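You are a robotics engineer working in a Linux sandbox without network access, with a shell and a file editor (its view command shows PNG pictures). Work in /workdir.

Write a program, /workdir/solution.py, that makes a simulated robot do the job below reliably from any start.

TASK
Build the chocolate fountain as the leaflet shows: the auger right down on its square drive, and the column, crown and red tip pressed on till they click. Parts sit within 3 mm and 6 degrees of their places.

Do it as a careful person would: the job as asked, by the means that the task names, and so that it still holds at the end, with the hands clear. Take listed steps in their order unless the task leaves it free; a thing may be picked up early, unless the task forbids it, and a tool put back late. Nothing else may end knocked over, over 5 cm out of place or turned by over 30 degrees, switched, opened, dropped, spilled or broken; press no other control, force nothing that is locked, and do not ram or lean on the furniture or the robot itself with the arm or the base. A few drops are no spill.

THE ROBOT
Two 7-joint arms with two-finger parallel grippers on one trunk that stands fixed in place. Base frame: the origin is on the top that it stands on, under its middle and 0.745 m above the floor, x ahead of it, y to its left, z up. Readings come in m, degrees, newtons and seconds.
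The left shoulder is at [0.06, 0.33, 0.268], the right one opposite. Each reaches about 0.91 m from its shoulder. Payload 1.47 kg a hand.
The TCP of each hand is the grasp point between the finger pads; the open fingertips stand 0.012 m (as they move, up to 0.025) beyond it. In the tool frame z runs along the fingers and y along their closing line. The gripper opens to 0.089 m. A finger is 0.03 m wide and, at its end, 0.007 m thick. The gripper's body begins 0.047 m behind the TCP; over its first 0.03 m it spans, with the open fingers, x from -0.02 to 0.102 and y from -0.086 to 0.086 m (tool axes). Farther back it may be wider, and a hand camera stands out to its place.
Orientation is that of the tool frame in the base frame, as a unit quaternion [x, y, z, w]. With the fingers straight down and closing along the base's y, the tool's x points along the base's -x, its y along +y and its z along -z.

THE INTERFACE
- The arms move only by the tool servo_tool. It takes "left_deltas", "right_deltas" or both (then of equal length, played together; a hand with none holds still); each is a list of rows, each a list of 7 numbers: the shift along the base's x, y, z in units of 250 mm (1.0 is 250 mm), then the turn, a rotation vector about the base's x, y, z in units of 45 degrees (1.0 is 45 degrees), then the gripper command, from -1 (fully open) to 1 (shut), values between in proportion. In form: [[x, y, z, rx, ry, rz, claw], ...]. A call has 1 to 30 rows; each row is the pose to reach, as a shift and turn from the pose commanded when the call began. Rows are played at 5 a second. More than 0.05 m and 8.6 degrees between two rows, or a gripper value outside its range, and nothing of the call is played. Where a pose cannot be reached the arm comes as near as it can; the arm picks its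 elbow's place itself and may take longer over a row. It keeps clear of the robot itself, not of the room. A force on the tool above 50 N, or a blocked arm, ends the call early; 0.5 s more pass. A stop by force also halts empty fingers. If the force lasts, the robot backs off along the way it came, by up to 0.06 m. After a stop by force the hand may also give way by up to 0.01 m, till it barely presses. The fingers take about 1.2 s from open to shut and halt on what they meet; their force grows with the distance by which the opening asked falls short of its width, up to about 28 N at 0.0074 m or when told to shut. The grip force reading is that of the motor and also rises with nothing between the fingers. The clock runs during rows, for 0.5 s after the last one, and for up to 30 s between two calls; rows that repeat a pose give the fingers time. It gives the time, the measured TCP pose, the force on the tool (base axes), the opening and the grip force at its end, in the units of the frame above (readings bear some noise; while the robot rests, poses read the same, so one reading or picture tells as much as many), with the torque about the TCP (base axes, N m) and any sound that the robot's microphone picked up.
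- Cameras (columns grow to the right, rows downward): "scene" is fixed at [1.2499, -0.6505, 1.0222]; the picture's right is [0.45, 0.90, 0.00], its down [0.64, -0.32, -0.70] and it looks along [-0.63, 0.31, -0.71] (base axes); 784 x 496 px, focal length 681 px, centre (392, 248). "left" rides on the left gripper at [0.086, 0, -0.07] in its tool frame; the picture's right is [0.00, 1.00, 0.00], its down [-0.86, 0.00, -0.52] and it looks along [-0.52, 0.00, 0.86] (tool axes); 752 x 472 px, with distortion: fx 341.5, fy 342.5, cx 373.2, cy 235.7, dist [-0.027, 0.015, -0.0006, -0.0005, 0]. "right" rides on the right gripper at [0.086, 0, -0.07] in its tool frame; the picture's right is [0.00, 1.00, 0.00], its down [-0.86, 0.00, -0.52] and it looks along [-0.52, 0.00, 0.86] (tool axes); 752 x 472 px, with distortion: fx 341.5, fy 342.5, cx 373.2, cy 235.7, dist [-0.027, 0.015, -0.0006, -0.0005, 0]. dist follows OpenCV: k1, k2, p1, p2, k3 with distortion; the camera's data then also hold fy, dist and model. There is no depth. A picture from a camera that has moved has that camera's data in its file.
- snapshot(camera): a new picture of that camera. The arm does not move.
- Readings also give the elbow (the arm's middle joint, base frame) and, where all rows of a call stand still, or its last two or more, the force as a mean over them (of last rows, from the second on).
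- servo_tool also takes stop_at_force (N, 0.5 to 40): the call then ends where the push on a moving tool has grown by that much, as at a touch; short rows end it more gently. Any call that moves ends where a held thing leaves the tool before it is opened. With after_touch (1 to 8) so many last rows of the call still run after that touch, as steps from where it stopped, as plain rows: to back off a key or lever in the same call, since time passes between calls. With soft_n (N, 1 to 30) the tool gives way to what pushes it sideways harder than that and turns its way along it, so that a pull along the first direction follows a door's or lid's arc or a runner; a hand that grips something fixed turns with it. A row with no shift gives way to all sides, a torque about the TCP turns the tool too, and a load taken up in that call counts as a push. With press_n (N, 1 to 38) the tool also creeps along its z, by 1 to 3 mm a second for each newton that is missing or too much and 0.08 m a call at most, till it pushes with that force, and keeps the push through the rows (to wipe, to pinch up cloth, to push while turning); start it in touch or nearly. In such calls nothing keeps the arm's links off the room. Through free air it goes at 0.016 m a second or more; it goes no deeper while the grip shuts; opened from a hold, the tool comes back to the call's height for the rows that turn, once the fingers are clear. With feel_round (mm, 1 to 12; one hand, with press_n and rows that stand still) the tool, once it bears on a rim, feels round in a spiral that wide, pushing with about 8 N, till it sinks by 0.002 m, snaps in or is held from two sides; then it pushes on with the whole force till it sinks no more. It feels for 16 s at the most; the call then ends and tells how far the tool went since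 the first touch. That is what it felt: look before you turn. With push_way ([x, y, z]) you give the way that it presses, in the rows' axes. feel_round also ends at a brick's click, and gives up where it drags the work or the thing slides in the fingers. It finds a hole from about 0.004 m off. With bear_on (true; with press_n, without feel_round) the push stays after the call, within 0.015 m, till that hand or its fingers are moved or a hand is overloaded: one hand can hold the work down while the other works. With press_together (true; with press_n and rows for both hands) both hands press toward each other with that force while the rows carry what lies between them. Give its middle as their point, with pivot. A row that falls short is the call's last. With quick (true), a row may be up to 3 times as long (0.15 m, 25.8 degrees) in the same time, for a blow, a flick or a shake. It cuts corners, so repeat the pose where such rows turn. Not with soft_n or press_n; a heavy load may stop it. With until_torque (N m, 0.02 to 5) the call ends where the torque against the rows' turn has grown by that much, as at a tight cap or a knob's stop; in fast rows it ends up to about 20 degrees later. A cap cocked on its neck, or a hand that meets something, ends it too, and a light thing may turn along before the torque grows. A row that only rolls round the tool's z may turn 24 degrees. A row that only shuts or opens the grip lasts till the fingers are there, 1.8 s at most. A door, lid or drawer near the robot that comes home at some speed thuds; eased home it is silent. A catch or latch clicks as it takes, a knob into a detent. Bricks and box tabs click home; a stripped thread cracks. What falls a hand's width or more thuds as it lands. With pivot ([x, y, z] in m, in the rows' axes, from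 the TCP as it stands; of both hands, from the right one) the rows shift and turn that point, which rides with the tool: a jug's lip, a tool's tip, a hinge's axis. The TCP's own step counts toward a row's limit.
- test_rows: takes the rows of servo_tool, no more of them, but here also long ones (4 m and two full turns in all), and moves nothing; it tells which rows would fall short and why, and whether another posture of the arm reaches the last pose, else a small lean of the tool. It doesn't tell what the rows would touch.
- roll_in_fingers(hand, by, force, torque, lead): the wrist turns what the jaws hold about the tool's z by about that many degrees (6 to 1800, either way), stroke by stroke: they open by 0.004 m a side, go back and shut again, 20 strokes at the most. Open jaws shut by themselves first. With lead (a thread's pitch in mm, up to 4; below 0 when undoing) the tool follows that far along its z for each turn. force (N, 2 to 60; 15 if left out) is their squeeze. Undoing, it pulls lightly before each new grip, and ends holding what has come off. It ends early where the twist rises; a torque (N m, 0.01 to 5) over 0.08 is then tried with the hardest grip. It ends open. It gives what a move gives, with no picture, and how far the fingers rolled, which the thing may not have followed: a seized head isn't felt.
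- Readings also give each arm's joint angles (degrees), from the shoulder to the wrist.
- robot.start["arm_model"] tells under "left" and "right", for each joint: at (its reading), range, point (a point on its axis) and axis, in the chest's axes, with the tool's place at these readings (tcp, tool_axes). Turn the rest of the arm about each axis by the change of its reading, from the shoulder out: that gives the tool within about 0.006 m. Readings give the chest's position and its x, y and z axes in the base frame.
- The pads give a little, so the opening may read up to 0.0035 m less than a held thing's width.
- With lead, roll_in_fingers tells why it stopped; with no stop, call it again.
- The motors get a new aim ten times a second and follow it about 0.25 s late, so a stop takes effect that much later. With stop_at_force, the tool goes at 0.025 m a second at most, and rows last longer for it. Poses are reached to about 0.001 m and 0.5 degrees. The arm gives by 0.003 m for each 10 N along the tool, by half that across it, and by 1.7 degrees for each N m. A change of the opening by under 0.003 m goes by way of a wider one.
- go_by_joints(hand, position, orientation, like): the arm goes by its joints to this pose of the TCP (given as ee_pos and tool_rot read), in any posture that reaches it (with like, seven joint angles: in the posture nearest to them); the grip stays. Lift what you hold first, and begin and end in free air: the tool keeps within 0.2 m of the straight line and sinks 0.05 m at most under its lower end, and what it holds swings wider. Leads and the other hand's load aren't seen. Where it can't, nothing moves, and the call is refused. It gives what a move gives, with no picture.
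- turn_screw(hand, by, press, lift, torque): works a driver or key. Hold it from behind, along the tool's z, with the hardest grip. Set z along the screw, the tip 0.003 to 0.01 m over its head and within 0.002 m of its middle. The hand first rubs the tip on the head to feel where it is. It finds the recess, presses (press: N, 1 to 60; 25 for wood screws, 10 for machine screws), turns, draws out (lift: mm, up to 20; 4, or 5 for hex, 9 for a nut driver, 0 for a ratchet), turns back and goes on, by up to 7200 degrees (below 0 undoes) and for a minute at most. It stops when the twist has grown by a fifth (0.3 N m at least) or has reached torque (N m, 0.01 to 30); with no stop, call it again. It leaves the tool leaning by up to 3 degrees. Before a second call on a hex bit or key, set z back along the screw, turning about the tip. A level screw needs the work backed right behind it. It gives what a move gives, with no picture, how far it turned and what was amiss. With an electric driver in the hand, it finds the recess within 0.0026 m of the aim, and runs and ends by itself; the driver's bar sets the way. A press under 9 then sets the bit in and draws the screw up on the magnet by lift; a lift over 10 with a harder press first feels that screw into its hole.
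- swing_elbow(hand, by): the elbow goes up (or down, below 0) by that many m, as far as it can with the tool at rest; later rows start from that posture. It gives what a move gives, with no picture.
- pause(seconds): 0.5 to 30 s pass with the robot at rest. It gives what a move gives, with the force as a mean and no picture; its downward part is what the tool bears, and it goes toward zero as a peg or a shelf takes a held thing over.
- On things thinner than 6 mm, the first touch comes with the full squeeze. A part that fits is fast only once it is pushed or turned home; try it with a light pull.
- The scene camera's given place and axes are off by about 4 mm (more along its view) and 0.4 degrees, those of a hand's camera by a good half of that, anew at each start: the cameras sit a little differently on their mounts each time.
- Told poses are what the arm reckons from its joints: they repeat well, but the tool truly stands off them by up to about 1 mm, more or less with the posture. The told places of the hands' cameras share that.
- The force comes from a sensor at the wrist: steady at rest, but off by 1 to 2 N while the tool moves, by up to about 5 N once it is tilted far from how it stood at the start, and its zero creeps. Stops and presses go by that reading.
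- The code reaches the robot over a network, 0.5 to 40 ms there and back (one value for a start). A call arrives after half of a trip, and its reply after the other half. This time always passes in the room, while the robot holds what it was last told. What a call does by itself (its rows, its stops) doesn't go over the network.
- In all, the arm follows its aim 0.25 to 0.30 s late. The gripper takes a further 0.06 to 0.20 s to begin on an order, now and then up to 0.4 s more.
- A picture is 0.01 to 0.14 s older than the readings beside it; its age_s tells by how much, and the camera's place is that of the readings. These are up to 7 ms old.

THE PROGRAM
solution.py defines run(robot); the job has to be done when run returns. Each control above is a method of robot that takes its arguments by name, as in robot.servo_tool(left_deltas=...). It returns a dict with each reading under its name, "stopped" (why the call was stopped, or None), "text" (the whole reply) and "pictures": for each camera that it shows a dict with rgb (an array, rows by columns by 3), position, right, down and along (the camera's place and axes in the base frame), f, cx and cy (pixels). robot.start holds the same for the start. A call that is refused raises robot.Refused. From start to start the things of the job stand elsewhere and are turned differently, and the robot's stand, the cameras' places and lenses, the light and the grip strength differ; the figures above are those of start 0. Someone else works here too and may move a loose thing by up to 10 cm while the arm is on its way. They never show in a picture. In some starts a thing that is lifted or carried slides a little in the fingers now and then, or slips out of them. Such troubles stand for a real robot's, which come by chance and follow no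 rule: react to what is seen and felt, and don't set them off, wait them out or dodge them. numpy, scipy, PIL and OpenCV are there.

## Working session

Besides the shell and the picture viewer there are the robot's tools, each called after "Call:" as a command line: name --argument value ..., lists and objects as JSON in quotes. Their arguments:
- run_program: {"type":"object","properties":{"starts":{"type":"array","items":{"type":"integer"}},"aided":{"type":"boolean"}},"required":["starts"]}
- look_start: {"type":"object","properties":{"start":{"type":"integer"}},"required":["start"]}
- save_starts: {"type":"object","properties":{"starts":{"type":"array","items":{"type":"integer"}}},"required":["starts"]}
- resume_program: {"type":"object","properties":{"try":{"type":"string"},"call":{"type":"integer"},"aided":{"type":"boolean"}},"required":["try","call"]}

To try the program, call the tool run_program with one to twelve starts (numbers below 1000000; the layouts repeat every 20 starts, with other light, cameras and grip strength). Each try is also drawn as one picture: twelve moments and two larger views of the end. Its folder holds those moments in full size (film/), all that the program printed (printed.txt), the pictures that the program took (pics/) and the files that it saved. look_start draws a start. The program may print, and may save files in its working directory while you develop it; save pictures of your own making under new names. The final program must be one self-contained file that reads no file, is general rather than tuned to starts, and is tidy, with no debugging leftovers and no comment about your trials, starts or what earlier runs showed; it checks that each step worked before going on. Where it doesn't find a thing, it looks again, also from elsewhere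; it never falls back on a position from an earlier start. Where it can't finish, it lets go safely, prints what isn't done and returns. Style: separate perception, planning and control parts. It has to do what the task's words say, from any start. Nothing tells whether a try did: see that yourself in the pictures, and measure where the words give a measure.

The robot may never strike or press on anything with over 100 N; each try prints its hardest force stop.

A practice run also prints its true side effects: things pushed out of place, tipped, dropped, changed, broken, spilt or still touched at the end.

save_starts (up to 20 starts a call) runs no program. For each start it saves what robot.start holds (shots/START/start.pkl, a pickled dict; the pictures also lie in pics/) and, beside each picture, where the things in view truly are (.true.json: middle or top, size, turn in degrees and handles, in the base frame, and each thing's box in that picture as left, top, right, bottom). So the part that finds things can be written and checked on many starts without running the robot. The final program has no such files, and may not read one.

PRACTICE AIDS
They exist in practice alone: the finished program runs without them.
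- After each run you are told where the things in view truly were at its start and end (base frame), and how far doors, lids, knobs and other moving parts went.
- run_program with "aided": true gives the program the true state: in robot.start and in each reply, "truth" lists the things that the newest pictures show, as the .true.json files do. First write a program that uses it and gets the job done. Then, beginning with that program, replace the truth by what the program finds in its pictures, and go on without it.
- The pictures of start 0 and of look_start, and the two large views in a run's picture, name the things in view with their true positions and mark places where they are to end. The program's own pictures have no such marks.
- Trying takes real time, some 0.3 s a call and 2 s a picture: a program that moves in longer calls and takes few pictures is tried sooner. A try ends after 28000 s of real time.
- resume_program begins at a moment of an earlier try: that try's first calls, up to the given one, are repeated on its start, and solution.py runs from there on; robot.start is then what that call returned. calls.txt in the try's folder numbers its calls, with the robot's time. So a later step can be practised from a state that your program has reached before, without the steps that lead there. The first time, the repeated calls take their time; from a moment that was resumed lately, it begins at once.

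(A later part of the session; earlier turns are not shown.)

```bash
cd /workdir && ls runs | tr '\n' ' '; echo; grep -H "SETBACK" runs/01[0-3]*/log.txt | grep -v start100 | cut -c1-150; sed -n 315,350p src_v1/d_control.py; cat dev/lg.py
```

```text
002_start1 003_start0 004_start0 005_start7 006_start7 007_start7 008_start7 009_start1 009_start10 009_start14 009_start2 010_start20 010_start23 010_start24 010_start25 010_start26 010_start28 010_start29 010_start31 010_start32 010_start37 010_start38 010_start39 011_start40 011_start43 011_start47 011_start48 012_start48 013_start1000 013_start1001 013_start1002 013_start1003 013_start42 013_start45 013_start46 013_start49 013_start51 013_start53 013_start55 013_start57 
runs/011_start43/log.txt:118.3 #58 SETBACK the spacer is not where it was
runs/011_start43/log.txt:193.1 #90 SETBACK the spacer is not where it was
runs/011_start43/log.txt:304.2 #148 SETBACK the large tier is not where it was
runs/011_start43/log.txt:383.6 #184 SETBACK the hand finds no way there
runs/011_start43/log.txt:545.4 #252 SETBACK no spacer is to be seen within reach
runs/011_start47/log.txt: 56.0 #23 SETBACK the hand finds no way there
runs/011_start47/log.txt: 78.9 #37 SETBACK the hand finds no way there
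runs/011_start47/log.txt:111.7 #50 SETBACK the hand finds no way there
runs/011_start47/log.txt:143.2 #63 SETBACK the hand finds no way there
runs/011_start47/log.txt:173.8 #76 SETBACK the hand finds no way there
runs/011_start47/log.txt:204.0 #89 SETBACK the hand finds no way there
runs/011_start47/log.txt:236.5 #102 SETBACK the hand finds no way there
runs/011_start47/log.txt:267.7 #114 SETBACK the hand finds no way there
runs/011_start47/log.txt:302.5 #129 SETBACK the hand finds no way there
runs/011_start47/log.txt:336.7 #142 SETBACK the hand finds no way there
runs/011_start47/log.txt:368.0 #155 SETBACK the hand finds no way there
runs/011_start47/log.txt:400.4 #168 SETBACK the hand finds no way there
runs/011_start47/log.txt:434.3 #181 SETBACK the hand finds no way there
runs/011_start47/log.txt:466.6 #194 SETBACK the hand finds no way there
runs/011_start47/log.txt:501.5 #207 SETBACK the hand finds no way there
runs/011_start47/log.txt:501.5 #207 SETBACK the hand finds no way there
runs/011_start47/log.txt:501.5 #207 SETBACK the hand finds no way there
runs/011_start47/log.txt:501.5 #207 SETBACK the hand finds no way there
runs/011_start48/log.txt: 86.5 #54 SETBACK the column does not go on
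runs/011_start48/log.txt: 96.4 #59 SETBACK the column is not in the fingers
runs/011_start48/log.txt:151.9 #83 SETBACK no column is to be seen within reach
runs/011_start48/log.txt:212.6 #110 SETBACK no column is to be seen within reach
runs/011_start48/log.txt:273.5 #138 SETBACK no column is to be seen within reach
runs/011_start48/log.txt:334.4 #166 SETBACK no column is to be seen within reach
runs/011_start48/log.txt:398.5 #194 SETBACK no column is to be seen within reach
runs/011_start48/log.txt:460.9 #221 SETBACK no column is to be seen within reach
runs/011_start48/log.txt:525.5 #249 SETBACK no column is to be seen within reach
runs/011_start48/log.txt:589.9 #276 SETBACK no column is to be seen within reach
runs/011_start48/log.txt:652.4 #304 SETBACK no column is to be seen within reach
runs/011_start48/log.txt:715.3 #330 SETBACK no column is to be seen within reach
runs/011_start48/log.txt:778.8 #357 SETBACK no column is to be seen within reach
runs/011_start48/log.txt:841.0 #385 SETBACK no column is to be seen within reach
runs/011_start48/log.txt:903.6 #413 SETBACK no column is to be seen within reach
runs/013_start42/log.txt:324.0 #173 SETBACK the spacer does not go on
runs/013_start42/log.txt:469.9 #256 SETBACK the spacer does not go on
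runs/013_start42/log.txt:609.1 #338 SETBACK the spacer does not go on
runs/013_start42/log.txt:874.8 #501 SETBACK the red tip does not go on
runs/013_start46/log.txt:188.4 #106 SETBACK the spacer does not go on
runs/013_start46/log.txt:374.1 #195 SETBACK the medium tier is not in the fingers
runs/013_start46/log.txt:629.7 #347 SETBACK the red tip does not go on
runs/013_start49/log.txt: 44.4 #15 SETBACK the spacer is not where it was
runs/013_start49/log.txt:313.2 #152 SETBACK the spacer does not go on
runs/013_start49/log.txt:506.9 #247 SETBACK the medium tier is not in the fingers
runs/013_start49/log.txt:650.2 #318 SETBACK the small tier is not in the fingers
runs/013_start51/log.txt:148.8 #72 SETBACK the large tier is not where it was
runs/013_start51/log.txt:440.4 #243 SETBACK the red tip does not go on
runs/013_start51/log.txt:464.0 #256 SETBACK the hand finds no way there
runs/013_start51/log.txt:485.1 #268 SETBACK the hand finds no way there
runs/013_start51/log.txt:496.7 #274 SETBACK the hand finds no way there
runs/013_start51/log.txt:507.1 #280 SETBACK the hand finds no way there
runs/013_start51/log.txt:517.5 #286 SETBACK the hand finds no way there
runs/013_start55/log.txt:186.8 #98 SETBACK the spacer does not go on
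runs/013_start55/log.txt:346.2 #188 SETBACK the spacer does not go on
runs/013_start55/log.txt:487.7 #250 SETBACK the large tier is not where it was
runs/013_start55/log.txt:699.4 #369 SETBACK the spacer is not where it was
runs/013_start57/log.txt:269.5 #140 SETBACK the spacer does not go on
runs/013_start57/log.txt:456.1 #229 SETBACK something stands where the spacer was to be set down
runs/013_start57/log.txt:463.8 #235 SETBACK the spacer is not in the fingers
    def feel_top(self, step, opening):
        """Sets the fingertips on the top of this step's part; tells how much too high it is, and the free force."""
        top = step.seat + step.shape.height
        way = self.hover(touches(self.world, opening, top))
        self.arm.set_opening(opening)
        free = self.arm.force
        if self.arm.feel(way.pose.shifted(-6 * MM * UP), 3, slow_for=20 * MM):
            self.world = replace(self.world, done=self.world.done - 1)
            raise Setback(f'the {step.shape.name} is not on the fountain')
        return self.arm.pose.at[2] - way.pose.at[2], free

    def press_from_above(self, step):
        _, free = self.feel_top(step, max(2 * step.shape.top[:, 0].max() - 12 * MM, 0) * (step.shape is not TIP))
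        self.press_home(free, 12 * MM)
        self.come_out()

    def seat_auger(self):
        """Feels whether the auger is down on its drive; if not, turns it by its stub till it drops."""
        for twist in (70, -70, 70, None):
            high, _ = self.feel_top(STEPS[1], 0)
            at_top = self.arm.pose
            self.come_out()
            if high < 3 * MM:
                return
            if twist is None:
                raise Unfinished('the auger does not drop onto its drive')
            self.arm.set_opening(24 * MM)
            self.arm.feel(at_top.shifted(-8 * MM * UP), 5)
            self.arm.set_opening(0)
            twist *= np.sign(self.arm.joints[6]) or 1
            self.arm.play([self.arm.pose.turned(turn(np.radians(angle) * UP), self.arm.pose.at)
                           for angle in np.linspace(0, twist, 20)], press_n=4)
            self.arm.set_opening(24 * MM)
            self.arm.move(self.arm.pose.shifted(0.04 * UP))

    # ---- the whole ----
import sys,re
f=open(f'/workdir/runs/{sys.argv[1]}/log.txt').read().splitlines(); a,b=float(sys.argv[2]),float(sys.argv[3]); pat=sys.argv[4] if len(sys.argv)>4 else '.'
for l in f:
    try: t=float(l.split()[0])
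    except: print(l); continue
    if a<=t<=b and re.search(pat,l):
        l=re.sub(r'stopped in row (\d+) \(right hand\): (the )?',r'STOP\1 ',l).replace('force on the tool changed by as mu','F').replace(' q   ',' ').replace('find_fountain<find_fountain<line_up','ref').replace('find_in_hand<','inhand<')
        print(re.sub(r'\[ +','[',re.sub(r' +',' ',l)).strip()[:200])
```

```bash
cd /workdir && ls runs/013_start42 | head -20; grep -n "HEARD" runs/013_start4[0-9]/log.txt | cut -c1-230 | head -40
```

```text
calls.txt
film
film.png
log.txt
pics
printed.txt
solution.py
v001.pkl
v002.pkl
v003.pkl
v004.pkl
v005.pkl
v006.pkl
v007.pkl
v008.pkl
v009.pkl
v010.pkl
v011.pkl
v012.pkl
v013.pkl
runs/013_start42/log.txt:87:124.2 #56 feel<go_home<put_on [ 591.2 -255.2  228.5] [-164.9    9.6   -0.3] F [-1.  -1.1 -1.7] w30.0 q   foot[ 590.  -255.    64.2] stopped in row 11 (right hand): the force on the tool changed by as mu
runs/013_start42/log.txt:204:280.6 #138 move<put_on [ 588.9 -245.   272.7] [-90.   44.8  -0.1] F [ 0.2  0.7 -0.9] w40.8 q   foot[ 589.1 -253.   240.3]  HEARD pop
runs/013_start42/log.txt:210:284.5 #141 feel<lower<go_home [ 590.4 -242.3  255.5] [-90.   44.8  -0.3] F [-0.5  0.7  0. ] w40.8 q   foot[ 589.9 -252.3  221.6] stopped in row 11 (right hand): the force on the tool changed by as mu H
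runs/013_start42/log.txt:327:423.2 #220 move<put_on [ 586.2 -244.4  271.7] [-75.4  45.2   0.2] F [ 0.   0.5 -1.1] w41.2 q   foot[ 588.4 -252.2  239.8]  HEARD pop
runs/013_start42/log.txt:333:427.3 #223 feel<lower<go_home [ 585.6 -243.2  252.4] [-76.6  46.8   1.7] F [-0.3  0.5  0.2] w41.2 q   foot[ 588.1 -253.7  218.5] stopped in row 11 (right hand): the force on the tool changed by as mu H
runs/013_start42/log.txt:507:609.1 #338 move<put_on [ 589.2 -244.4  273.6] [-90.   45.2  -0.3] F [ 0.1  1.  -0.6] w40.8 q   foot[ 589.1 -255.8  240.7]  HEARD pop
runs/013_start42/log.txt:667:809.2 #446 feel<go_home<put_on [ 585.7 -252.3  247.7] [151.1 -16.7   3.1] F [-1.2  0.2  0.7] w55.6 q   foot[ 587.7 -254.   218. ] stopped in row 9 (right hand): the force on the tool changed by as muc 
runs/013_start45/log.txt:68: 96.6 #42 feel<go_home<put_on [ 591.8 -257.5  228.9] [135.5  11.   -0.5] F [-0.8  0.1  0.7] w29.7 q   foot[ 590.6 -253.7   64.1] stopped in row 13 (right hand): the force on the tool changed by as mu HE
runs/013_start45/log.txt:278:360.7 #188 feel<go_home<put_on [ 590.4 -255.2  248.1] [44.7 17.   1. ] F [-2.4 -1.7  1. ] w55.4 q   foot[ 591.8 -255.6  218.2] stopped in row 9 (right hand): the force on the tool changed by as muc HEA
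runs/013_start45/log.txt:304:385.3 #205 feel<go_home<put_on [ 587.9 -261.6  266.9] [76.1 34.2 -2.6] F [-0.3 -0.7  0.8] w18.2 q   foot[ 591.8 -255.4  231.3] stopped in row 11 (right hand): the force on the tool changed by as mu HEA
runs/013_start46/log.txt:44: 58.9 #23 feel<go_home<put_on [ 491.6 -255.2  228.9] [179.8  10.    0. ] F [-0.4  0.1  0.7] w30.1 q   foot[ 489.4 -255.7   64.2] stopped in row 13 (right hand): the force on the tool changed by as mu HE
runs/013_start46/log.txt:101:137.1 #64 move<put_on [ 496.  -261.8  272.6] [135.3  45.    0.2] F [-0.1 -0.1  0. ] w40.3 q   foot[ 488.6 -256.1  239.9]  HEARD pop
runs/013_start46/log.txt:107:140.7 #67 feel<lower<go_home [ 498.1 -262.3  254.4] [135.1  46.2   0.4] F [-0.4  0.1  0.8] w40.3 q   foot[ 490.5 -256.8  222.5] stopped in row 10 (right hand): the force on the tool changed by as mu HE
runs/013_start46/log.txt:127:157.7 #81 move<put_on [ 496.3 -261.3  272.4] [135.2  46.4  -0. ] F [-0.3  0.1 -0.1] w40.3 q   foot[ 489.2 -256.1  240.5]  HEARD pop
runs/013_start46/log.txt:133:161.2 #84 feel<lower<go_home [ 498.3 -264.   255.5] [134.6  46.2   1. ] F [0.1 0.6 0.4] w40.3 q   foot[ 490.6 -259.2  223.5] stopped in row 9 (right hand): the force on the tool changed by as muc HEARD
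runs/013_start46/log.txt:160:182.0 #102 feel<lower<go_home [ 495.7 -260.5  231.1] [134.8  46.2   0.5] F [ 0.   0.  -0.1] w40.3 q   foot[ 488.1 -255.5  199.4] stopped in row 3 (right hand): the force on the tool changed by as muc H
runs/013_start46/log.txt:161:183.2 #103 feel<lower<go_home [ 496.2 -260.6  226. ] [134.8  46.1   0.6] F [ 0.   0.3 -0.1] w40.3 q   foot[ 488.7 -255.7  194.2] stopped in row 3 (right hand): the force on the tool changed by as muc H
runs/013_start46/log.txt:162:184.9 #104 feel<lower<go_home [ 495.8 -260.6  204.4] [134.7  46.2   0.7] F [-0.2  0.4 -0.2] w40.3 q   foot[ 488.2 -255.7  172.7] stopped in row 5 (right hand): the force on the tool changed by as muc H
runs/013_start46/log.txt:441:565.1 #295 feel<go_home<put_on [ 490.3 -254.4  246.3] [-119.9    0.5    0.5] F [ 0.4 -0.4  0.7] w55.7 q   foot[ 490.1 -253.8  217.9] stopped in row 10 (right hand): the force on the tool changed by as 
runs/013_start46/log.txt:602:727.8 #399 feel<go_home<put_on [ 487.6 -250.1  262.3] [149.7  -9.6  -3.6] F [-0.9  0.   1.7] w17.9 q   foot[ 491.  -252.3  232.6] stopped in row 11 (right hand): the force on the tool changed by as mu 
runs/013_start49/log.txt:117:174.6 #69 feel<go_home<put_on [ 590.4 -256.   229.1] [90.1  9.8  0.1] F [-0.7 -0.1  0. ] w29.5 q   foot[ 589.8 -255.6   64. ] stopped in row 14 (right hand): the force on the tool changed by as mu HEAR
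runs/013_start49/log.txt:205:291.1 #132 move<put_on [ 585.5 -245.1  271.5] [-60.   47.1  -0.4] F [ 0.  -0.8 -0.3] w42.0 q   foot[ 589.8 -253.   239.7]  HEARD pop
runs/013_start49/log.txt:211:294.2 #135 feel<lower<go_home [ 588.5 -248.6  256.7] [-59.6  46.7  -0.9] F [ 0.4 -0.9 -0.7] w42.0 q   foot[ 592.5 -256.7  225.3] stopped in row 7 (right hand): the force on the tool changed by as muc H
runs/013_start49/log.txt:354:480.4 #231 feel<lower<go_home [ 589.5 -244.8  237.4] [-89.1  46.1  -0.8] F [ 0.2 -1.2 -0.7] w40.7 q   foot[ 589.4 -254.5  203.8] stopped in row 4 (right hand): the force on the tool changed by as muc H
runs/013_start49/log.txt:473:648.4 #317 travel<hover<put_on [ 480.4 -168.7  301.3] [109.   37.1   2.6] F [ 0.4 -1.6  0.2] w0.0 q [-122, -2, 124, 108, 36, 87, 65]  foot[ 477.8 -166.5  257.2] stopped in row 12 (right hand): the held
```

```bash
cd /workdir && python3 dev/lg.py 013_start42 245 300 | head -70; echo; python3 dev/lg.py 013_start42 795 850 | head -60
```

```text
248.6 #116 feel<lower<go_home [582.4 -248.8 150.1] [-45.2 42.1 1. ] F [2.5 -1.4 0.2] w42.0 foot[588.6 -252.9 106.5]
249.6 #117 move<lower<go_home [582.6 -248.8 149.5] [-45.2 41.9 1. ] F [0.8 -0.2 -1.1] w42.0 foot[588.6 -252.7 105.9]
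251.3 #118 feel<go_home<put_on [582.9 -249. 145.4] [-45.2 41.9 1. ] F [-0.1 0.1 0. ] w42.0 foot[588.9 -252.9 101.8] STOP6 Fc
252.4 #119 set_opening<let_go<put_on [582.9 -249. 145.4] [-45.2 41.9 1. ] F [-0.2 0.1 -0.5] w52.0
252.4 #120 LOOK 27 finish_step<put_on
252.4 #120 locate finish_step<put_on large tier@[589.1 -252.6 102. ] t0.4 s0.48 err[-0.9 2.3 0. ] tt0 moved [1.1 0.1 0. ] 0.4deg
254.9 #121 move<come_out<finish_step [582.3 -248.2 300.1] [-45.2 41.9 1. ] F [-0.4 0.1 -0.8] w52.0
259.1 #122 travel<hover<take [340.2 -186.8 101.1] [-120.2 41.9 0.3] F [0.5 1.3 -0.8] w62.0 q [10, 15, 28, 124, -20, 83, -9]
259.1 #122 HOVER take k 2 merit 2.00 slack 10.1
259.1 #123 LOOK 28 sight<take
259.1 #123 locate sight<take spacer@[337.7 -193.5 9.5] t0.4 s0.73 err[-0.3 0.5 -0.5] tt0 moved [1.4 -0.5 -0.5] 0.4deg
260.2 #124 move<take [341.3 -187.5 102.2] [-120.1 41.9 0.2] F [0.1 1.2 -0.5] w62.0
263.3 #125 feel<take [341.5 -188.2 41.5] [-119.8 42.1 -0.5] F [0.3 0.9 -0.7] w62.0
263.3 #126 LOOK 29 sight<take
263.3 #126 locate sight<take spacer@[337.7 -193.8 10.3] t0.3 s0.64 err[-0.3 0.2 0.3] tt0 moved [-0. -0.3 0.3] 0.3deg
265.3 #127 set_opening<take [341.5 -188.2 41.6] [-119.7 42. -0.5] F [0.3 1.1 -0.4] w41.2
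266.8 #128 move<come_out<take [341.1 -188.1 101.2] [-119.7 42. -0.5] F [0.4 1.3 -0.6] w41.2 foot[337.5 -193.9 69.6]
270.3 #129 travel<hover<put_on [588.6 -245.8 287. ] [-90.1 42.5 0.2] F [0.1 0.8 -1.2] w41.2 q [5, 25, 26, 82, -46, 99, -55] foot[588.7 -252.8 255.5]
270.3 #129 HOVER put_on k 4 merit 2.00 slack 11.2
270.3 #130 LOOK 30 line_up<put_on
270.3 #130 locate inhand<line_up<put_on spacer@[588.9 -253.5 254.3] t2.7 s0.77 err[-0.1 -0.9 -1.7] tt1 moved [0.2 -1.2 -1.2] 3.1deg
270.3 #130 locate ref column@[589.4 -254.1 63.4] t0.0 s0.68 err[-0.5 0.9 -0.6] tt0 moved [1.4 -1.3 -0.6] 0.0deg
270.3 #130 fountain base@[589.3 -252.4 9.8] t0.0 s0.73 err[-0.7 2.6 -0.2] tt0 [0.73, 0.6, 0.0, 0.66]
271.4 #131 move<line_up<put_on [589.2 -244.2 272.4] [-90.1 44.8 0.3] F [0. 1. -1.1] w41.2 foot[589.5 -252.2 240. ]
274.2 #132 feel<lower<go_home [589. -245.4 249.1] [-89.9 45. 0.1] F [0.6 -1.4 0.8] w41.2 foot[589.2 -253.5 216.7]
275.1 #133 move<lower<go_home [588.9 -245.4 249. ] [-89.9 45. 0.1] F [1. -1.8 0.7] w41.2 foot[589.1 -253.5 216.6]
276.3 #134 feel<lower<go_home [589.5 -246.2 243.2] [-90.2 45. 0.4] F [2.5 -0.6 -2. ] w40.8 foot[589.9 -254.3 210.8] STOP3 Fc
277.2 #135 move<lower<go_home [589.5 -246.1 243.3] [-90.3 45.1 0.3] F [1.4 -1.6 -1.4] w40.8 foot[589.8 -254.2 210.9]
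278.1 #136 feel<lower<go_home [589.7 -246.2 242.9] [-90.2 45. 0.4] F [0.2 -0.3 -0.9] w40.8 foot[590.1 -254.3 210.5] STOP2 Fc
279.5 #137 feel<go_home<put_on [589.6 -246.2 242.9] [-90.4 45. 0.4] F [-0.1 -0.5 -0.2] w40.8 foot[590. -254.3 210.5] STOP4 Fc
280.6 #138 move<put_on [588.9 -245. 272.7] [-90. 44.8 -0.1] F [0.2 0.7 -0.9] w40.8 foot[589.1 -253. 240.3] HEARD pop
280.6 #139 LOOK 31 line_up<put_on
280.6 #139 locate inhand<line_up<put_on spacer@[588.5 -256.7 238.9] t0.2 s0.74 err[-0.5 -2.7 -3.1] tt7 moved [-0.5 -3.7 -1.3] 0.1deg
280.6 #139 locate ref column@[589.3 -255.1 64.8] t0.0 s0.65 err[-0.6 -0.1 -0.2] tt0 moved [0.1 -2.7 0.8] 0.0deg
280.6 #139 fountain base@[589.6 -252.4 11.4] t0.0 s0.59 err[-0.4 2.6 1.4] tt0 [0.59, 0.57, 0.0, 0.62]
281.7 #140 move<line_up<put_on [590.7 -242.3 274.1] [-90. 44.8 -0.1] F [-0.1 1. -0.8] w40.8 foot[590.3 -252.2 240.2]
284.5 #141 feel<lower<go_home [590.4 -242.3 255.5] [-90. 44.8 -0.3] F [-0.5 0.7 0. ] w40.8 foot[589.9 -252.3 221.6] STOP11 F HEARD snap
286.0 #142 feel<lower<go_home [590.2 -242.2 255.3] [-90.1 45.1 -0.1] F [-0.6 0.7 -0.4] w40.8 foot[589.8 -252.3 221.4] STOP5 Fc
286.9 #143 move<put_on [590.1 -242.7 273.5] [-90.1 45.1 -0.1] F [-0.1 0.7 -1. ] w40.8 foot[589.7 -252.8 239.6]
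286.9 #144 LOOK 32 line_up<put_on
286.9 #144 locate inhand<line_up<put_on spacer@[589.8 -254.6 239.9] t0.1 s0.75 err[-0.2 -3.6 -3.1] tt7 moved [0.1 -1.8 0.2] 0.1deg
286.9 #144 locate ref column@[589. -254. 64.] t0.1 s0.68 err[-0.9 0.9 -0. ] tt0 moved [-0.5 -1.7 -0. ] 0.1deg
286.9 #144 fountain base@[588.9 -252.1 10.4] t0.0 s0.76 err[-1.1 2.9 0.4] tt0 [0.76, 0.59, 0.0, 0.69]
288.1 #145 move<line_up<put_on [589.6 -239.6 273.6] [-90.1 45.1 -0.1] F [0. 1. -0.9] w40.8 foot[589.3 -250.6 239.9]
290.8 #146 feel<lower<go_home [589.8 -238.9 255.5] [-90.1 45.1 -0.1] F [-0.3 0.8 0.2] w40.8 foot[589.5 -249.9 221.8] STOP11 F
292.2 #147 feel<lower<go_home [589.7 -238.9 255.5] [-90.1 45.1 -0.1] F [-0.3 0.6 0.2] w40.8 foot[589.4 -249.9 221.8] STOP4 Fc
293.1 #148 move<put_on [589.2 -239.2 273.6] [-90.1 45.1 -0.1] F [0.1 0.8 -0.8] w40.8 foot[588.9 -250.2 239.9]
293.1 #149 LOOK 33 line_up<put_on
293.1 #149 locate inhand<line_up<put_on spacer@[588.7 -251. 239.9] t0.1 s0.73 err[-0.3 -3. -3.1] tt7 moved [-0.1 -0.8 0. ] 0.0deg
293.1 #149 locate ref column@[589.3 -254.1 63.8] t0.1 s0.66 err[-0.7 0.9 -0.2] tt0 moved [0.4 -2.1 -0.2] 0.1deg
293.1 #149 fountain base@[589.1 -252. 10.2] t0.0 s0.75 err[-0.9 3. 0.2] tt0 [0.75, 0.6, 0.0, 0.69]
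294.2 #150 move<line_up<put_on [590.6 -242.3 273.4] [-90.5 45.3 0.6] F [0.3 0.9 -0.9] w40.8 foot[590.4 -253.8 239.7]
297.0 #151 feel<lower<go_home [590.3 -242.1 255.6] [-90.6 45.2 0.5] F [-0.3 0.8 -0.5] w40.8 foot[590.1 -253.6 221.9] STOP11 F
298.4 #152 feel<lower<go_home [590.1 -242.1 255.4] [-90.6 45.2 0.5] F [-0.4 0.9 -0.2] w40.8 foot[589.9 -253.6 221.7] STOP4 Fc
299.3 #153 move<put_on [590.4 -241.4 273.3] [-90.6 45.2 0.5] F [0.1 0.7 -0.9] w40.8 foot[590.2 -252.9 239.6]
299.3 #154 LOOK 34 line_up<put_on
299.3 #154 locate inhand<line_up<put_on spacer@[590.3 -253.8 239.7] t0.3 s0.73 err[-0.7 -3.7 -3.3] tt7 moved [0.2 -0.9 0.1] 0.2deg
299.3 #154 locate ref column@[589.2 -254. 63.8] t0.1 s0.66 err[-0.7 1. -0.2] tt0 moved [0.2 -2. -0.2] 0.1deg
299.3 #154 fountain base@[589.2 -252.2 10.1] t0.0 s0.75 err[-0.8 2.8 0.1] tt0 [0.75, 0.6, 0.0, 0.7]

796.3 #437 feel<take [746.9 -363.4 36.5] [146.8 -0.6 -23.8] F [0.3 -0.3 0.3] w76.0
796.3 #438 LOOK 108 sight<take
796.3 #438 locate sight<take crown@[748.5 -350.6 9.3] t24.5 s0.75 err[-1.8 0.7 0.5] tt28 moved [-0.2 0. 0.8] 3.5deg
797.4 #439 feel<take [745.7 -362. 37.4] [145.7 -3.7 -21.9] F [0.3 0.1 0.3] w76.0
799.2 #440 set_opening<take [745.7 -362.1 37.6] [145.7 -3.8 -21.9] F [0.2 -0.1 0.6] w55.6
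800.5 #441 move<come_out<take [745.8 -362.8 96.6] [145.7 -3.7 -21.9] F [0.5 0. 0. ] w55.6 foot[748.6 -351.2 68.4]
803.5 #442 travel<hover<put_on [586.5 -251.9 286.1] [149.9 -15.4 -0.1] F [-0.1 0.5 -0.5] w55.6 q [50, 1, -38, 109, -10, 57, 46] foot[588.4 -253. 255.5]
803.5 #442 HOVER put_on k 5 merit 2.00 slack 22.0
803.5 #443 LOOK 109 line_up<put_on
803.5 #443 locate inhand<line_up<put_on crown@[588.8 -252. 256.5] t3.3 s0.77 err[-2.3 0.5 0.5] tt4 moved [0.3 0.5 1. ] 3.3deg
803.5 #443 locate ref small tier@[588.1 -252.6 189.8] t0.0 s0.55 err[-1.9 1.4 -0.2] tt0 moved [0.1 1. -0.2] 0.0deg
803.5 #443 fountain base@[588.1 -253.4 10.5] t0.0 s0.57 err[-1.9 1.6 0.5] tt0 [0.57, 0.53, 0.0, 0.89, 0.0, 0.51, 0.0, 0.48]
804.9 #444 move<line_up<put_on [585.8 -251.8 269.8] [151.1 -16.6 3.3] F [-0.1 0.8 -0.6] w55.6 foot[587.7 -253.6 240.1]
806.8 #445 feel<lower<go_home [586.3 -252.2 252.1] [151.1 -16.5 3.2] F [0. 0.3 -0.5] w55.6 foot[588.1 -253.9 222.3]
809.2 #446 feel<go_home<put_on [585.7 -252.3 247.7] [151.1 -16.7 3.1] F [-1.2 0.2 0.7] w55.6 foot[587.7 -254. 218. ] STOP9 Fc HEARD snap, snap
810.3 #447 set_opening<let_go<put_on [585.7 -252.3 247.6] [151.1 -16.7 3.1] F [0.1 0.6 0. ] w66.4
810.3 #448 LOOK 110 finish_step<put_on
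810.3 #448 locate finish_step<put_on crown@[587.8 -253.9 217.2] t0.6 s0.81 err[-2.3 1.1 -0.8] tt0 moved [-0.4 -0.5 -0.8] 0.6deg
811.5 #449 move<come_out<finish_step [585.7 -251.4 286.8] [151.1 -16.7 3.1] F [0.3 0.3 -0.3] w66.4
815.3 #450 travel<hover<take [580.7 -75.6 100.9] [164.9 0.1 0. ] F [0.1 0.3 0.1] w38.4 q [46, 31, -23, 99, 15, 53, 31]
815.3 #450 HOVER take k 0 merit 2.00 slack 12.1
815.3 #451 LOOK 111 sight<take
815.3 #451 locate sight<take red tip@[579.5 -75.1 10. ] t1.0 s0.64 err[-1.6 0.9 0. ] tt0 moved [-0.6 -0.2 0. ] 1.0deg
816.3 #452 move<take [579.4 -75.2 102. ] [164.9 0.1 0. ] F [0. 0.8 0. ] w38.4
819.5 #453 feel<take [579.1 -75. 40.9] [164.9 -0.3 0.2] F [0.1 0.5 0.1] w38.4
819.5 #454 LOOK 112 sight<take
819.5 #454 locate sight<take red tip@[579.3 -75.3 9.9] t0.5 s0.68 err[-1.7 0.8 -0.1] tt0 moved [-0.1 -0.1 -0.1] 0.5deg
820.9 #455 set_opening<take [579.1 -74.9 40.9] [164.9 -0.3 0.2] F [0.2 0.4 0.2] w18.0
822.4 #456 move<come_out<take [579. -75. 101.8] [164.9 -0.3 0.2] F [0.1 0.7 0.1] w18.0 foot[579.2 -75.2 70.9]
825.4 #457 travel<hover<put_on [587.6 -253.9 287.1] [164.9 -0.4 0.1] F [0.5 0.5 0.1] w18.0 q [35, 12, -30, 94, 6, 75, 19] foot[587.9 -254. 256.2]
825.4 #457 HOVER put_on k 7 merit 2.00 slack 2.2
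825.4 #458 LOOK 113 line_up<put_on
825.4 #458 locate inhand<line_up<put_on red tip@[590.7 -253.3 259.6] t1.1 s0.48 err[0.6 0.5 3.6] tt1 moved [2.7 0.5 3.4] 1.1deg
825.4 #458 locate ref crown@[588.2 -253.9 218.1] t0.0 s0.78 err[-1.8 1.1 0.1] tt0 moved [0.1 -0.5 0.1] 0.0deg
825.4 #458 fountain base@[588.2 -253.4 9.8] t0.0 s0.57 err[-1.8 1.6 -0.2] tt0 [0.57, 0.09, 0.0, 0.88, 0.0, 0.59, 0.0, 0.53, 0.76]
825.4 #458 locate line_up<put_on auger@[588.1 -253.2 64. ] t0.4 s0.62 err[-1.8 1.2 -0. ] tt0 moved [-0. -0.4 -0. ] 0.4deg
826.7 #459 move<line_up<put_on [587.5 -254. 285.3] [164.9 0.4 1. ] F [0.2 0.5 0.2] w18.0 foot[588.4 -253.4 256.3]
829.1 #460 feel<lower<go_home [588.3 -254. 267.9] [164.9 0.4 1. ] F [0.1 0.8 0.7] w18.0 foot[589.2 -253.4 238.9] STOP8 Fc
830.2 #461 feel<lower<go_home [588. -253.6 267.9] [164.9 0.2 1. ] F [0.2 0.5 3.3] w18.0 foot[589.1 -253. 238.9]
831.1 #462 move<put_on [587.3 -253.7 282.2] [164.9 0.4 1. ] F [0.2 0.6 -0.1] w18.0 foot[588.2 -253.1 253.2]
831.1 #463 LOOK 114 line_up<put_on
831.1 #463 locate inhand<line_up<put_on red tip@[588.6 -254.2 253.3] t2.1 s0.56 err[-1.3 0.1 2.3] tt1 moved [0.4 -0.8 0.1] 2.2deg
831.1 #463 locate ref crown@[588.2 -254.4 218.1] t0.0 s0.76 err[-1.8 0.6 0.1] tt0 moved [-0. -1.1 0.1] 0.0deg
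831.1 #463 fountain base@[588.3 -253.8 10.2] t0.0 s0.58 err[-1.7 1.2 0.2] tt0 [0.58, 0.12, 0.0, 0.88, 0.0, 0.57, 0.0, 0.55, 0.74]
831.1 #463 locate line_up<put_on auger@[588.7 -254. 64.2] t0.7 s0.40 err[-2.4 0.3 -14.8] tt0 moved [-0.8 0.1 0.2] 0.7deg
832.4 #464 move<line_up<put_on [585.5 -254.9 283.1] [165.1 -0.1 -1.2] F [0.3 0.5 -0.2] w18.0 foot[587. -254.3 254. ]
834.8 #465 feel<lower<go_home [586.2 -254.7 267.8] [164.9 0. -1.2] F [0.3 0.5 0.5] w18.0 foot[587.6 -254.1 238.7] STOP8 Fc
836.5 #466 feel<lower<go_home [586.1 -254.6 267.7] [164.9 0. -1.2] F [0.2 0.6 0.7] w18.0 foot[587.5 -254. 238.6] STOP3 Fc
837.4 #467 move<put_on [585.2 -254.5 284.9] [164.9 0.2 -1.1] F [0. 0.6 -0.5] w18.0 foot[586.6 -253.9 255.7]
837.4 #468 LOOK 115 line_up<put_on
837.4 #468 locate inhand<line_up<put_on red tip@[588.5 -254.1 257.6] t2.9 s0.52 err[0.9 0.6 3.6] tt3 moved [2.4 -0.5 1.8] 3.1deg
837.4 #468 locate ref crown@[587.9 -254.1 217.1] t0.0 s0.73 err[-2.1 0.9 -0.9] tt0 moved [-0.5 -0.3 -0.9] 0.0deg
837.4 #468 fountain base@[588.4 -253.7 10. ] t0.0 s0.59 err[-1.6 1.3 -0. ] tt0 [0.59, -0.05, 0.0, 0.88, 0.0, 0.56, 0.0, 0.52, 0.7]
837.4 #468 locate line_up<put_on auger@[588. -253.6 63.9] t0.6 s0.27 err[-0.2 0.9 -17.2] tt1 moved [0.5 -0.3 -0.2] 0.6deg
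838.7 #469 move<line_up<put_on [588.8 -255.4 284.6] [164.9 -2.2 -0.1] F [-2.4 0.9 0.3] w18.0 foot[590.7 -255.2 255.2]
841.0 #470 feel<lower<go_home [588.3 -255.2 267.7] [164.9 -2.2 -0.1] F [-2.1 0.7 0.4] w18.0 foot[590.2 -255. 238.3] STOP8 Fc
842.2 #471 feel<lower<go_home [588.8 -255.2 267.7] [164.9 -2.3 -0.1] F [-3.9 1.1 3.3] w18.0 foot[590.8 -255. 238.3]
843.1 #472 move<put_on [588.5 -255.5 282.8] [164.9 -2.3 -0.1] F [-1.3 0.9 -1.4] w18.0 foot[590.5 -255.3 253.4]
843.1 #473 LOOK 116 line_up<put_on
843.1 #473 locate inhand<line_up<put_on red tip@[592.1 -255.6 255.4] t1.5 s0.54 err[-0.1 0.3 3.4] tt2 moved [1.3 -0.4 2. ] 1.8deg
```

```bash
cd /workdir && cat runs/013_start45/printed.txt | tail -20; python3 dev/lg.py 013_start45 0 130 | head -90; grep -h "HEARD" runs/013_start45/log.txt | sed 's/.*#\([0-9]*\) \([a-z_<]*\).*HEARD/\1 \2/'
```

```text
The fountain is built.
t 392.7 wall 972 looks 47
2.1 #1 park_left_arm [269.7 259.9 420. ] [21.8 0.2 -0. ] F [0.3 -0.2 0.3] w88.8
8.1 #2 travel<survey [570.8 -129.6 313.2] [-179.9 -12. 0. ] F [0.2 0.6 -0.4] w88.8 q [58, 5, -36, 100, -1, 63, 22]
8.1 #3 LOOK 1 survey
11.7 #4 travel<survey [686.6 -345.9 298.3] [100. -8. 0.] F [0.3 0.1 0. ] w88.8 q [29, 39, -49, 62, 21, 86, 68]
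12.9 #5 raise_elbow<travel<survey [686.6 -346.2 299. ] [100. -8. 0.] F [0. 0.8 -0.1] w88.8 q [14, 32, -20, 63, 3, 84, 76]
12.9 #6 LOOK 2 survey
15.3 #7 travel<survey [499.8 -323.9 296.9] [89.8 21.9 -0.2] F [-0.5 -0.3 -0.5] w88.8 q [12, -6, -21, 114, 20, 76, 75]
15.3 #8 LOOK 3 survey
17.7 #9 travel<survey [289.1 -278.8 330.1] [70.2 0.2 0.1] F [-0.6 0.1 0.1] w88.8 q [7, -48, 3, 138, 2, 89, 119]
17.7 #10 LOOK 4 survey
20.1 #11 travel<survey [352.5 -77.2 298.1] [99.8 -27.9 0. ] F [0.8 1.1 -0.4] w88.8 q [15, -4, 36, 109, -17, 92, 133]
20.1 #12 LOOK 5 survey
20.1 #12 SURVEY mount [1.5 -0.1 -3.5] [2.3 0.8 -2.6] done 0
20.1 #12 base@[591.3 -255.1 10. ] t0.0 s0.74
20.1 #12 crown@[738.5 -367. 6. ] t15.7 s0.80
20.1 #12 spacer@[884.8 -137.2 10. ] t0.0 s0.78
20.1 #12 spacer@[588.2 -47.4 10. ] t0.0 s0.73
20.1 #12 column@[347.4 -261.4 10. ] t0.0 s0.71
20.1 #12 medium tier@[681. -95.1 10. ] t0.0 s0.70
20.1 #12 spacer@[363. -367.4 6.2] t14.8 s0.72
20.1 #12 large tier@[481.3 -100.4 10. ] t0.0 s0.63
20.1 #12 small tier@[304.5 -139.3 10. ] t0.0 s0.64
20.1 #12 red tip@[770. -240.9 10. ] t0.0 s0.58
20.1 #12 auger@[820.6 -85.4 9.3] t0.6 s0.37
20.1 #12 peg@[391.4 -305.6 10. ] t0.0 s0.59
20.1 #12 cup@[820.1 -86.6 10. ] t0.0 s0.56
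42.7 #13 travel<hover<take [876.9 -146.2 100. ] [-135.1 -52.4 -0. ] F [0.7 0.7 -2. ] w62.0 q [-17, 80, 56, 54, -26, 22, -42]
44.5 #14 raise_elbow<travel<hover [877.5 -146.4 101.1] [-134.9 -52.3 -0. ] F [0.7 0.6 -1.8] w62.0 q [-1, 67, 20, 53, 38, 24, -74]
44.5 #14 HOVER take k 0 merit 0.68 slack 4.6
44.5 #15 LOOK 6 sight<take
44.5 #15 locate sight<take spacer@[885. -137.9 9.3] t0.2 s0.76 err[0. -0.9 -0.7] tt0 moved [0.2 -0.7 -0.7] 0.2deg
45.5 #16 move<take [876.7 -145.9 99.5] [-134.8 -52.2 -0. ] F [0.6 0.6 -1.6] w62.0
48.7 #17 feel<take [875.8 -146.2 40.5] [-135.1 -52. 0. ] F [0.6 0.7 -1.7] w62.0
48.7 #18 LOOK 7 sight<take
48.7 #18 locate sight<take spacer@[884.6 -138.1 8.5] t0.4 s0.70 err[-0.3 -1. -1.5] tt0 moved [-0.4 -0.1 -1.5] 0.4deg
50.7 #19 set_opening<take [875.9 -146.3 40.8] [-135.2 -51.9 0.1] F [0.7 0.6 -1.6] w41.3
52.0 #20 move<come_out<take [875.9 -146.5 100.5] [-135.1 -52. 0. ] F [0.8 0.4 -1.5] w41.3 foot[884.5 -138. 69.7]
59.7 #21 travel<hover<set_down [620.4 -399.4 420. ] [119.8 -51.8 -0. ] F [2.2 1.8 -1.2] w41.3 q [-96, -52, 73, 105, 17, 50, 42] foot[626.4 -409.8 389.2]
62.9 #22 travel<hover<set_down [423.8 -215.3 80.6] [120.6 -51.8 0.4] F [2.3 2.1 -1.1] w41.3 q [-54, -62, 102, 144, 19, 38, 89] foot[429.7 -225.7 49.8]
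64.7 #23 raise_elbow<travel<hover [423.9 -215.4 81. ] [120.4 -51.8 0.3] F [2.4 2.1 -1.4] w41.3 q [-82, -18, 123, 142, -47, 51, 139] foot[429.8 -225.8 50.2]
64.7 #23 HOVER set_down k 0 merit 3.61 slack 7.7
64.7 #24 LOOK 8 set_down
64.7 #24 locate inhand<set_down spacer@[430.2 -224.2 49. ] t5.6 s0.80 err[1. 1.8 -1. ] tt0 moved [1.2 1.6 -1.2] 5.4deg
65.8 #25 move<set_down [420.7 -216.2 81.3] [114. -52.5 -7.9] F [2.6 2.2 -1.7] w41.3 foot[429.5 -224. 50.3]
68.8 #26 feel<set_down [421.5 -217.1 42.3] [114. -52.3 -7.4] F [2.7 1.9 -1.6] w40.9 foot[430.1 -224.9 11.3] STOP11 F
69.9 #27 set_opening<let_go<set_down [421.5 -217.2 42.3] [114. -52.3 -7.4] F [2.6 2.1 -1.3] w52.1
71.0 #28 move<come_out<set_down [421.4 -217. 81.5] [114. -52.3 -7.4] F [2.8 2.2 -1.3] w52.1
76.8 #29 travel<hover<take [348.8 -262.2 234.2] [135. 10.1 -0. ] F [-0.4 -0.2 0.2] w50.2 q [-89, 74, 124, 138, -43, 96, 103]
78.5 #30 raise_elbow<travel<hover [348.7 -262.3 234. ] [134.9 10. 0.1] F [-0.6 -0.5 0.1] w50.2 q [-148, 32, 159, 142, -2, 72, 60]
78.5 #30 HOVER take k 7 merit 2.00 slack 17.2
78.5 #31 LOOK 9 sight<take
78.5 #31 locate sight<take column@[345. -258. 10.1] t1.1 s0.58 err[0.1 2. 0.1] tt0 moved [-1.3 2.4 0.1] 1.1deg
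79.6 #32 move<take [347.2 -260.6 235. ] [134.9 10. 0.1] F [-0.8 -0.5 0.1] w50.2
82.8 #33 feel<take [347.2 -260. 174.8] [134.9 10. 0.1] F [-0.6 -0.3 0.3] w50.2
82.8 #34 LOOK 10 sight<take
82.8 #34 locate sight<take column@[347.9 -261.4 9. ] t0.8 s0.55 err[1.2 0.5 -1. ] tt0 moved [1.1 -1.5 -1. ] 0.8deg
83.9 #35 feel<take [348.6 -261.9 174.8] [134.9 10. 0.1] F [-0.5 -0.2 0.3] w50.2
85.2 #36 set_opening<take [348.6 -261.9 174.7] [134.9 10. 0.1] F [-0.4 -0.2 0.2] w29.7
86.8 #37 move<come_out<take [348.6 -261.2 235.9] [134.9 10. 0.1] F [-0.3 -0.3 -0.7] w29.7 foot[347.1 -260. 71.2]
89.6 #38 travel<hover<put_on [592.5 -257.2 272. ] [135.4 9.9 -0.3] F [-0.6 -0.4 -0.9] w29.7 q [-142, -21, 139, 86, 20, 85, 38] foot[591.9 -255.5 107.3]
89.6 #38 HOVER put_on k 5 merit 2.00 slack 22.0
89.6 #39 LOOK 11 line_up<put_on
89.6 #39 locate inhand<line_up<put_on column@[592.1 -254.9 106.3] t1.0 s0.61 err[0.4 1.3 -0.7] tt0 moved [-0.1 1.9 -1. ] 1.0deg
89.6 #39 locate ref base@[591.4 -254.7 9.2] t0.0 s0.69 err[1.4 0.3 -0.8] tt0 moved [0.1 0.4 -0.8] 0.0deg
89.6 #39 fountain base@[591.4 -254.7 9.2] t0.0 s0.69 err[1.4 0.3 -0.8] tt0 [0.69]
90.7 #40 move<line_up<put_on [591.8 -258.1 262.4] [135.5 10.5 -0.5] F [-0.5 -0.4 -0.7] w29.7 foot[591.7 -255.1 97.5]
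93.5 #41 feel<lower<go_home [592.1 -257.8 239.2] [135.5 10.9 -0.5] F [-0.4 -0.4 -0.9] w29.7 foot[591.2 -254.1 74.3]
96.6 #42 feel<go_home<put_on [591.8 -257.5 228.9] [135.5 11. -0.5] F [-0.8 0.1 0.7] w29.7 foot[590.6 -253.7 64.1] STOP13 F HEARD snap
97.7 #43 set_opening<let_go<put_on [591.7 -257.5 228.8] [135.5 11. -0.5] F [-0.6 -0.2 0.4] w39.9
97.7 #44 LOOK 12 finish_step<put_on
97.7 #44 locate finish_step<put_on column@[590.9 -254.5 63.8] t0.1 s0.62 err[1. 0.6 -0.2] tt0 moved [-0.4 0.3 -0.2] 0.1deg
99.2 #45 move<come_out<finish_step [591.6 -258.4 273. ] [135.5 11. -0.5] F [-0.5 -0.5 0. ] w39.9
105.8 #46 travel<hover<take [788.7 -128.3 272.8] [-15.5 29.1 0.3] F [1.7 1.1 -0.9] w38.3 q [-144, -44, 151, 59, 5, 54, -148]
107.5 #47 travel<hover<take [814. -86.2 246.9] [-0.2 30.3 0.8] F [1.4 1. -0.9] w38.3 q [-148, -51, 157, 52, 10, 50, -163]
107.5 #47 HOVER take k 0 merit 1.29 slack 10.5
107.5 #48 LOOK 13 sight<take
107.5 #48 locate sight<take auger@[820.2 -85.8 9.6] t0.9 s0.32 err[1.6 -0.8 -0.4] tt0 moved [1.6 0.2 0.3] 1.3deg
108.6 #49 move<take [817. -86.3 247.7] [0.2 29.2 0.1] F [1.4 0.9 -1.4] w38.3
111.7 #50 feel<take [817.8 -85.5 188. ] [-0.4 29.1 -0.1] F [1.5 0.8 -1.1] w38.3
111.7 #51 LOOK 14 sight<take
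111.7 #51 locate sight<take auger@[820.7 -86. 10.3] t0.5 s0.38 err[1.5 -1. 0.3] tt0 moved [-0.2 -0.2 0.7] 0.4deg
112.8 #52 feel<take [816.2 -85.9 188.3] [0.1 29.2 -0. ] F [1.3 0.8 -1. ] w38.3
114.1 #53 set_opening<take [816.3 -85.9 188.1] [0.2 29.2 -0.2] F [1.3 0.6 -1. ] w11.9
115.5 #54 move<come_out<take [816.8 -86.4 247.5] [0.3 29.4 -0.1] F [1.3 1.4 -1.5] w11.9 foot[822. -86.6 69.7]
122.1 #55 travel<hover<put_on [360.2 -149.9 417.9] [-118.9 29.5 -0.2] F [0.4 0.4 -0.3] w11.9 q [-100, -1, 138, 84, -11, 122, -26] foot[357.2 -154.4 240.1]
128.3 #56 travel<hover<put_on [591.8 -260.1 417.6] [90.1 29.6 0.2] F [-0.7 -0.3 -0.7] w11.9 q [-146, -20, 126, 71, 45, 103, 78] foot[591.2 -254.5 239.8]
128.3 #56 HOVER put_on k 0 merit 1.85 slack 3.2
128.3 #57 LOOK 15 line_up<put_on
128.3 #57 locate inhand<line_up<put_on auger@[592.8 -254.7 239.1] t0.4 s0.45 err[2.4 1.6 0.1] tt0 moved [1.9 -0.1 -0.7] 0.2deg
128.3 #57 locate ref column@[591.8 -255.3 63.6] t0.0 s0.60 err[1.8 -0.3 -0.4] tt0 moved [0.4 -0.6 -0.4] 0.0deg
42 feel<go_home<put_on snap
188 feel<go_home<put_on snap
205 feel<go_home<put_on snap
```

```bash
cd /workdir && grep -h "stopped in" runs/01*/log.txt | grep -v "changed by" | sed 's/^[ 0-9.]*#[0-9]* \([a-z_<]*\).*stopped in row [0-9]* /\1 /' | sort | uniq -c; cat tmp/b3.py; grep -h "travel" runs/013*/log.txt | grep -c .
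```

```text
      1 travel<hover<put_on (right hand): the held thing left the tool; the comm HEARD thud
      1 travel<hover<put_on (right hand): the held thing left the tool; the comma 
      2 travel<hover<set_down (right hand): the force on the tool passed its limit 
     29 travel<hover<set_down (right hand): the force on the tool passed its limit  
      2 travel<hover<set_down (right hand): the force on the tool passed its limit  HEARD pop
      2 travel<hover<set_down (right hand): the force on the tool passed its limit  HEARD snap
      1 travel<survey (right hand): the held thing left the tool; the comm HEARD thud
import sys; sys.path.insert(0,'/workdir/dev')
from u import *
from multiprocessing import Pool
C=pickle.load(open('/workdir/data/bench.pkl','rb'))
def one(c):
    v,d=vload(c['run'],c['n']); held=Thing(SH[c['pick'][0]],*c['pick'][1:]) if c['first'] or c['shape']=='red tip' else d['held']
    hd=attitude_angles(v.tool.axes)[0]; A=np.array([level(hd),level(hd+90),UP]); was=held.outward(v.tool)
    t0=time.time(); r=find_in_hand(held,v,d['things']).outward(v.tool); dt=time.time()-t0
    w=World(base=d['things'][0],done=d['done']); sh,s=find_fountain(w.fountain,v,[r]); b=w.base.shifted(sh)
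    eb=A[:2,:2]@(b.foot[:2]-c['axis'])*1e3; e=A@(r.middle-c['centre'])*1e3; p=A@(was.middle-c['centre'])*1e3
    sg=lambda t:np.degrees(np.arcsin(t.axis@level(hd)))
    return dict(c,p=p,e=e,eb=eb,t=sg(r),tl=r.tilt,tp=sg(was),s=r.support,dt=dt,pitch=attitude_angles(v.tool.axes)[1],bz=b.foot[2]*1e3-10)
def show(c): print('%s %3d %s p%d pri %s t%4.1f | e %s t%5.1f tt%d s%.2f | B %s rel %s'%(c['run'][-2:],c['n'],'F' if c['first'] else ' ',c['pitch'],np.round(c['p'],1)[[0,2]],c['tp'],np.round(c['e'],1)[[0,2]],c['t'],c['tilt'],c['s'],np.round(c['eb'][0],1),np.round(c['e'][:2]-c['eb'],1)))
if __name__=='__main__':
  for a in sys.argv[3:]: fount.PP[a.split('=')[0]]=float(a.split('=')[1])
  L=[c for c in C if (sys.argv[1]=='all' or c['shape'] in sys.argv[1].split(',')) and (c['first'] or c['n']%2==0) and c['tilt']<14]
  with Pool(2) as p: R=p.map(one,L)
  for s in SH:
    X=[c for c in R if c['shape']==s]
    if not X: continue
    E=np.array([[*(c['e'][:2]-c['eb']),c['e'][0]-c['p'][0] if c['first'] else np.nan,c['e'][2],c['bz'],c['tl']-c['tilt']] for c in X])
    print(s,len(X),'[relx rely dx ez bz tilt] mean',np.nanmean(E,0),'std',np.nanstd(E,0),'dt %.2f'%np.mean([c['dt'] for c in X]))
    for c,e in zip(X,E):
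        if sys.argv[2]=='all' or abs(e[0]-np.median(E[:,0]))>float(sys.argv[2]) or abs(e[5])>2.2: show(c)
790
```

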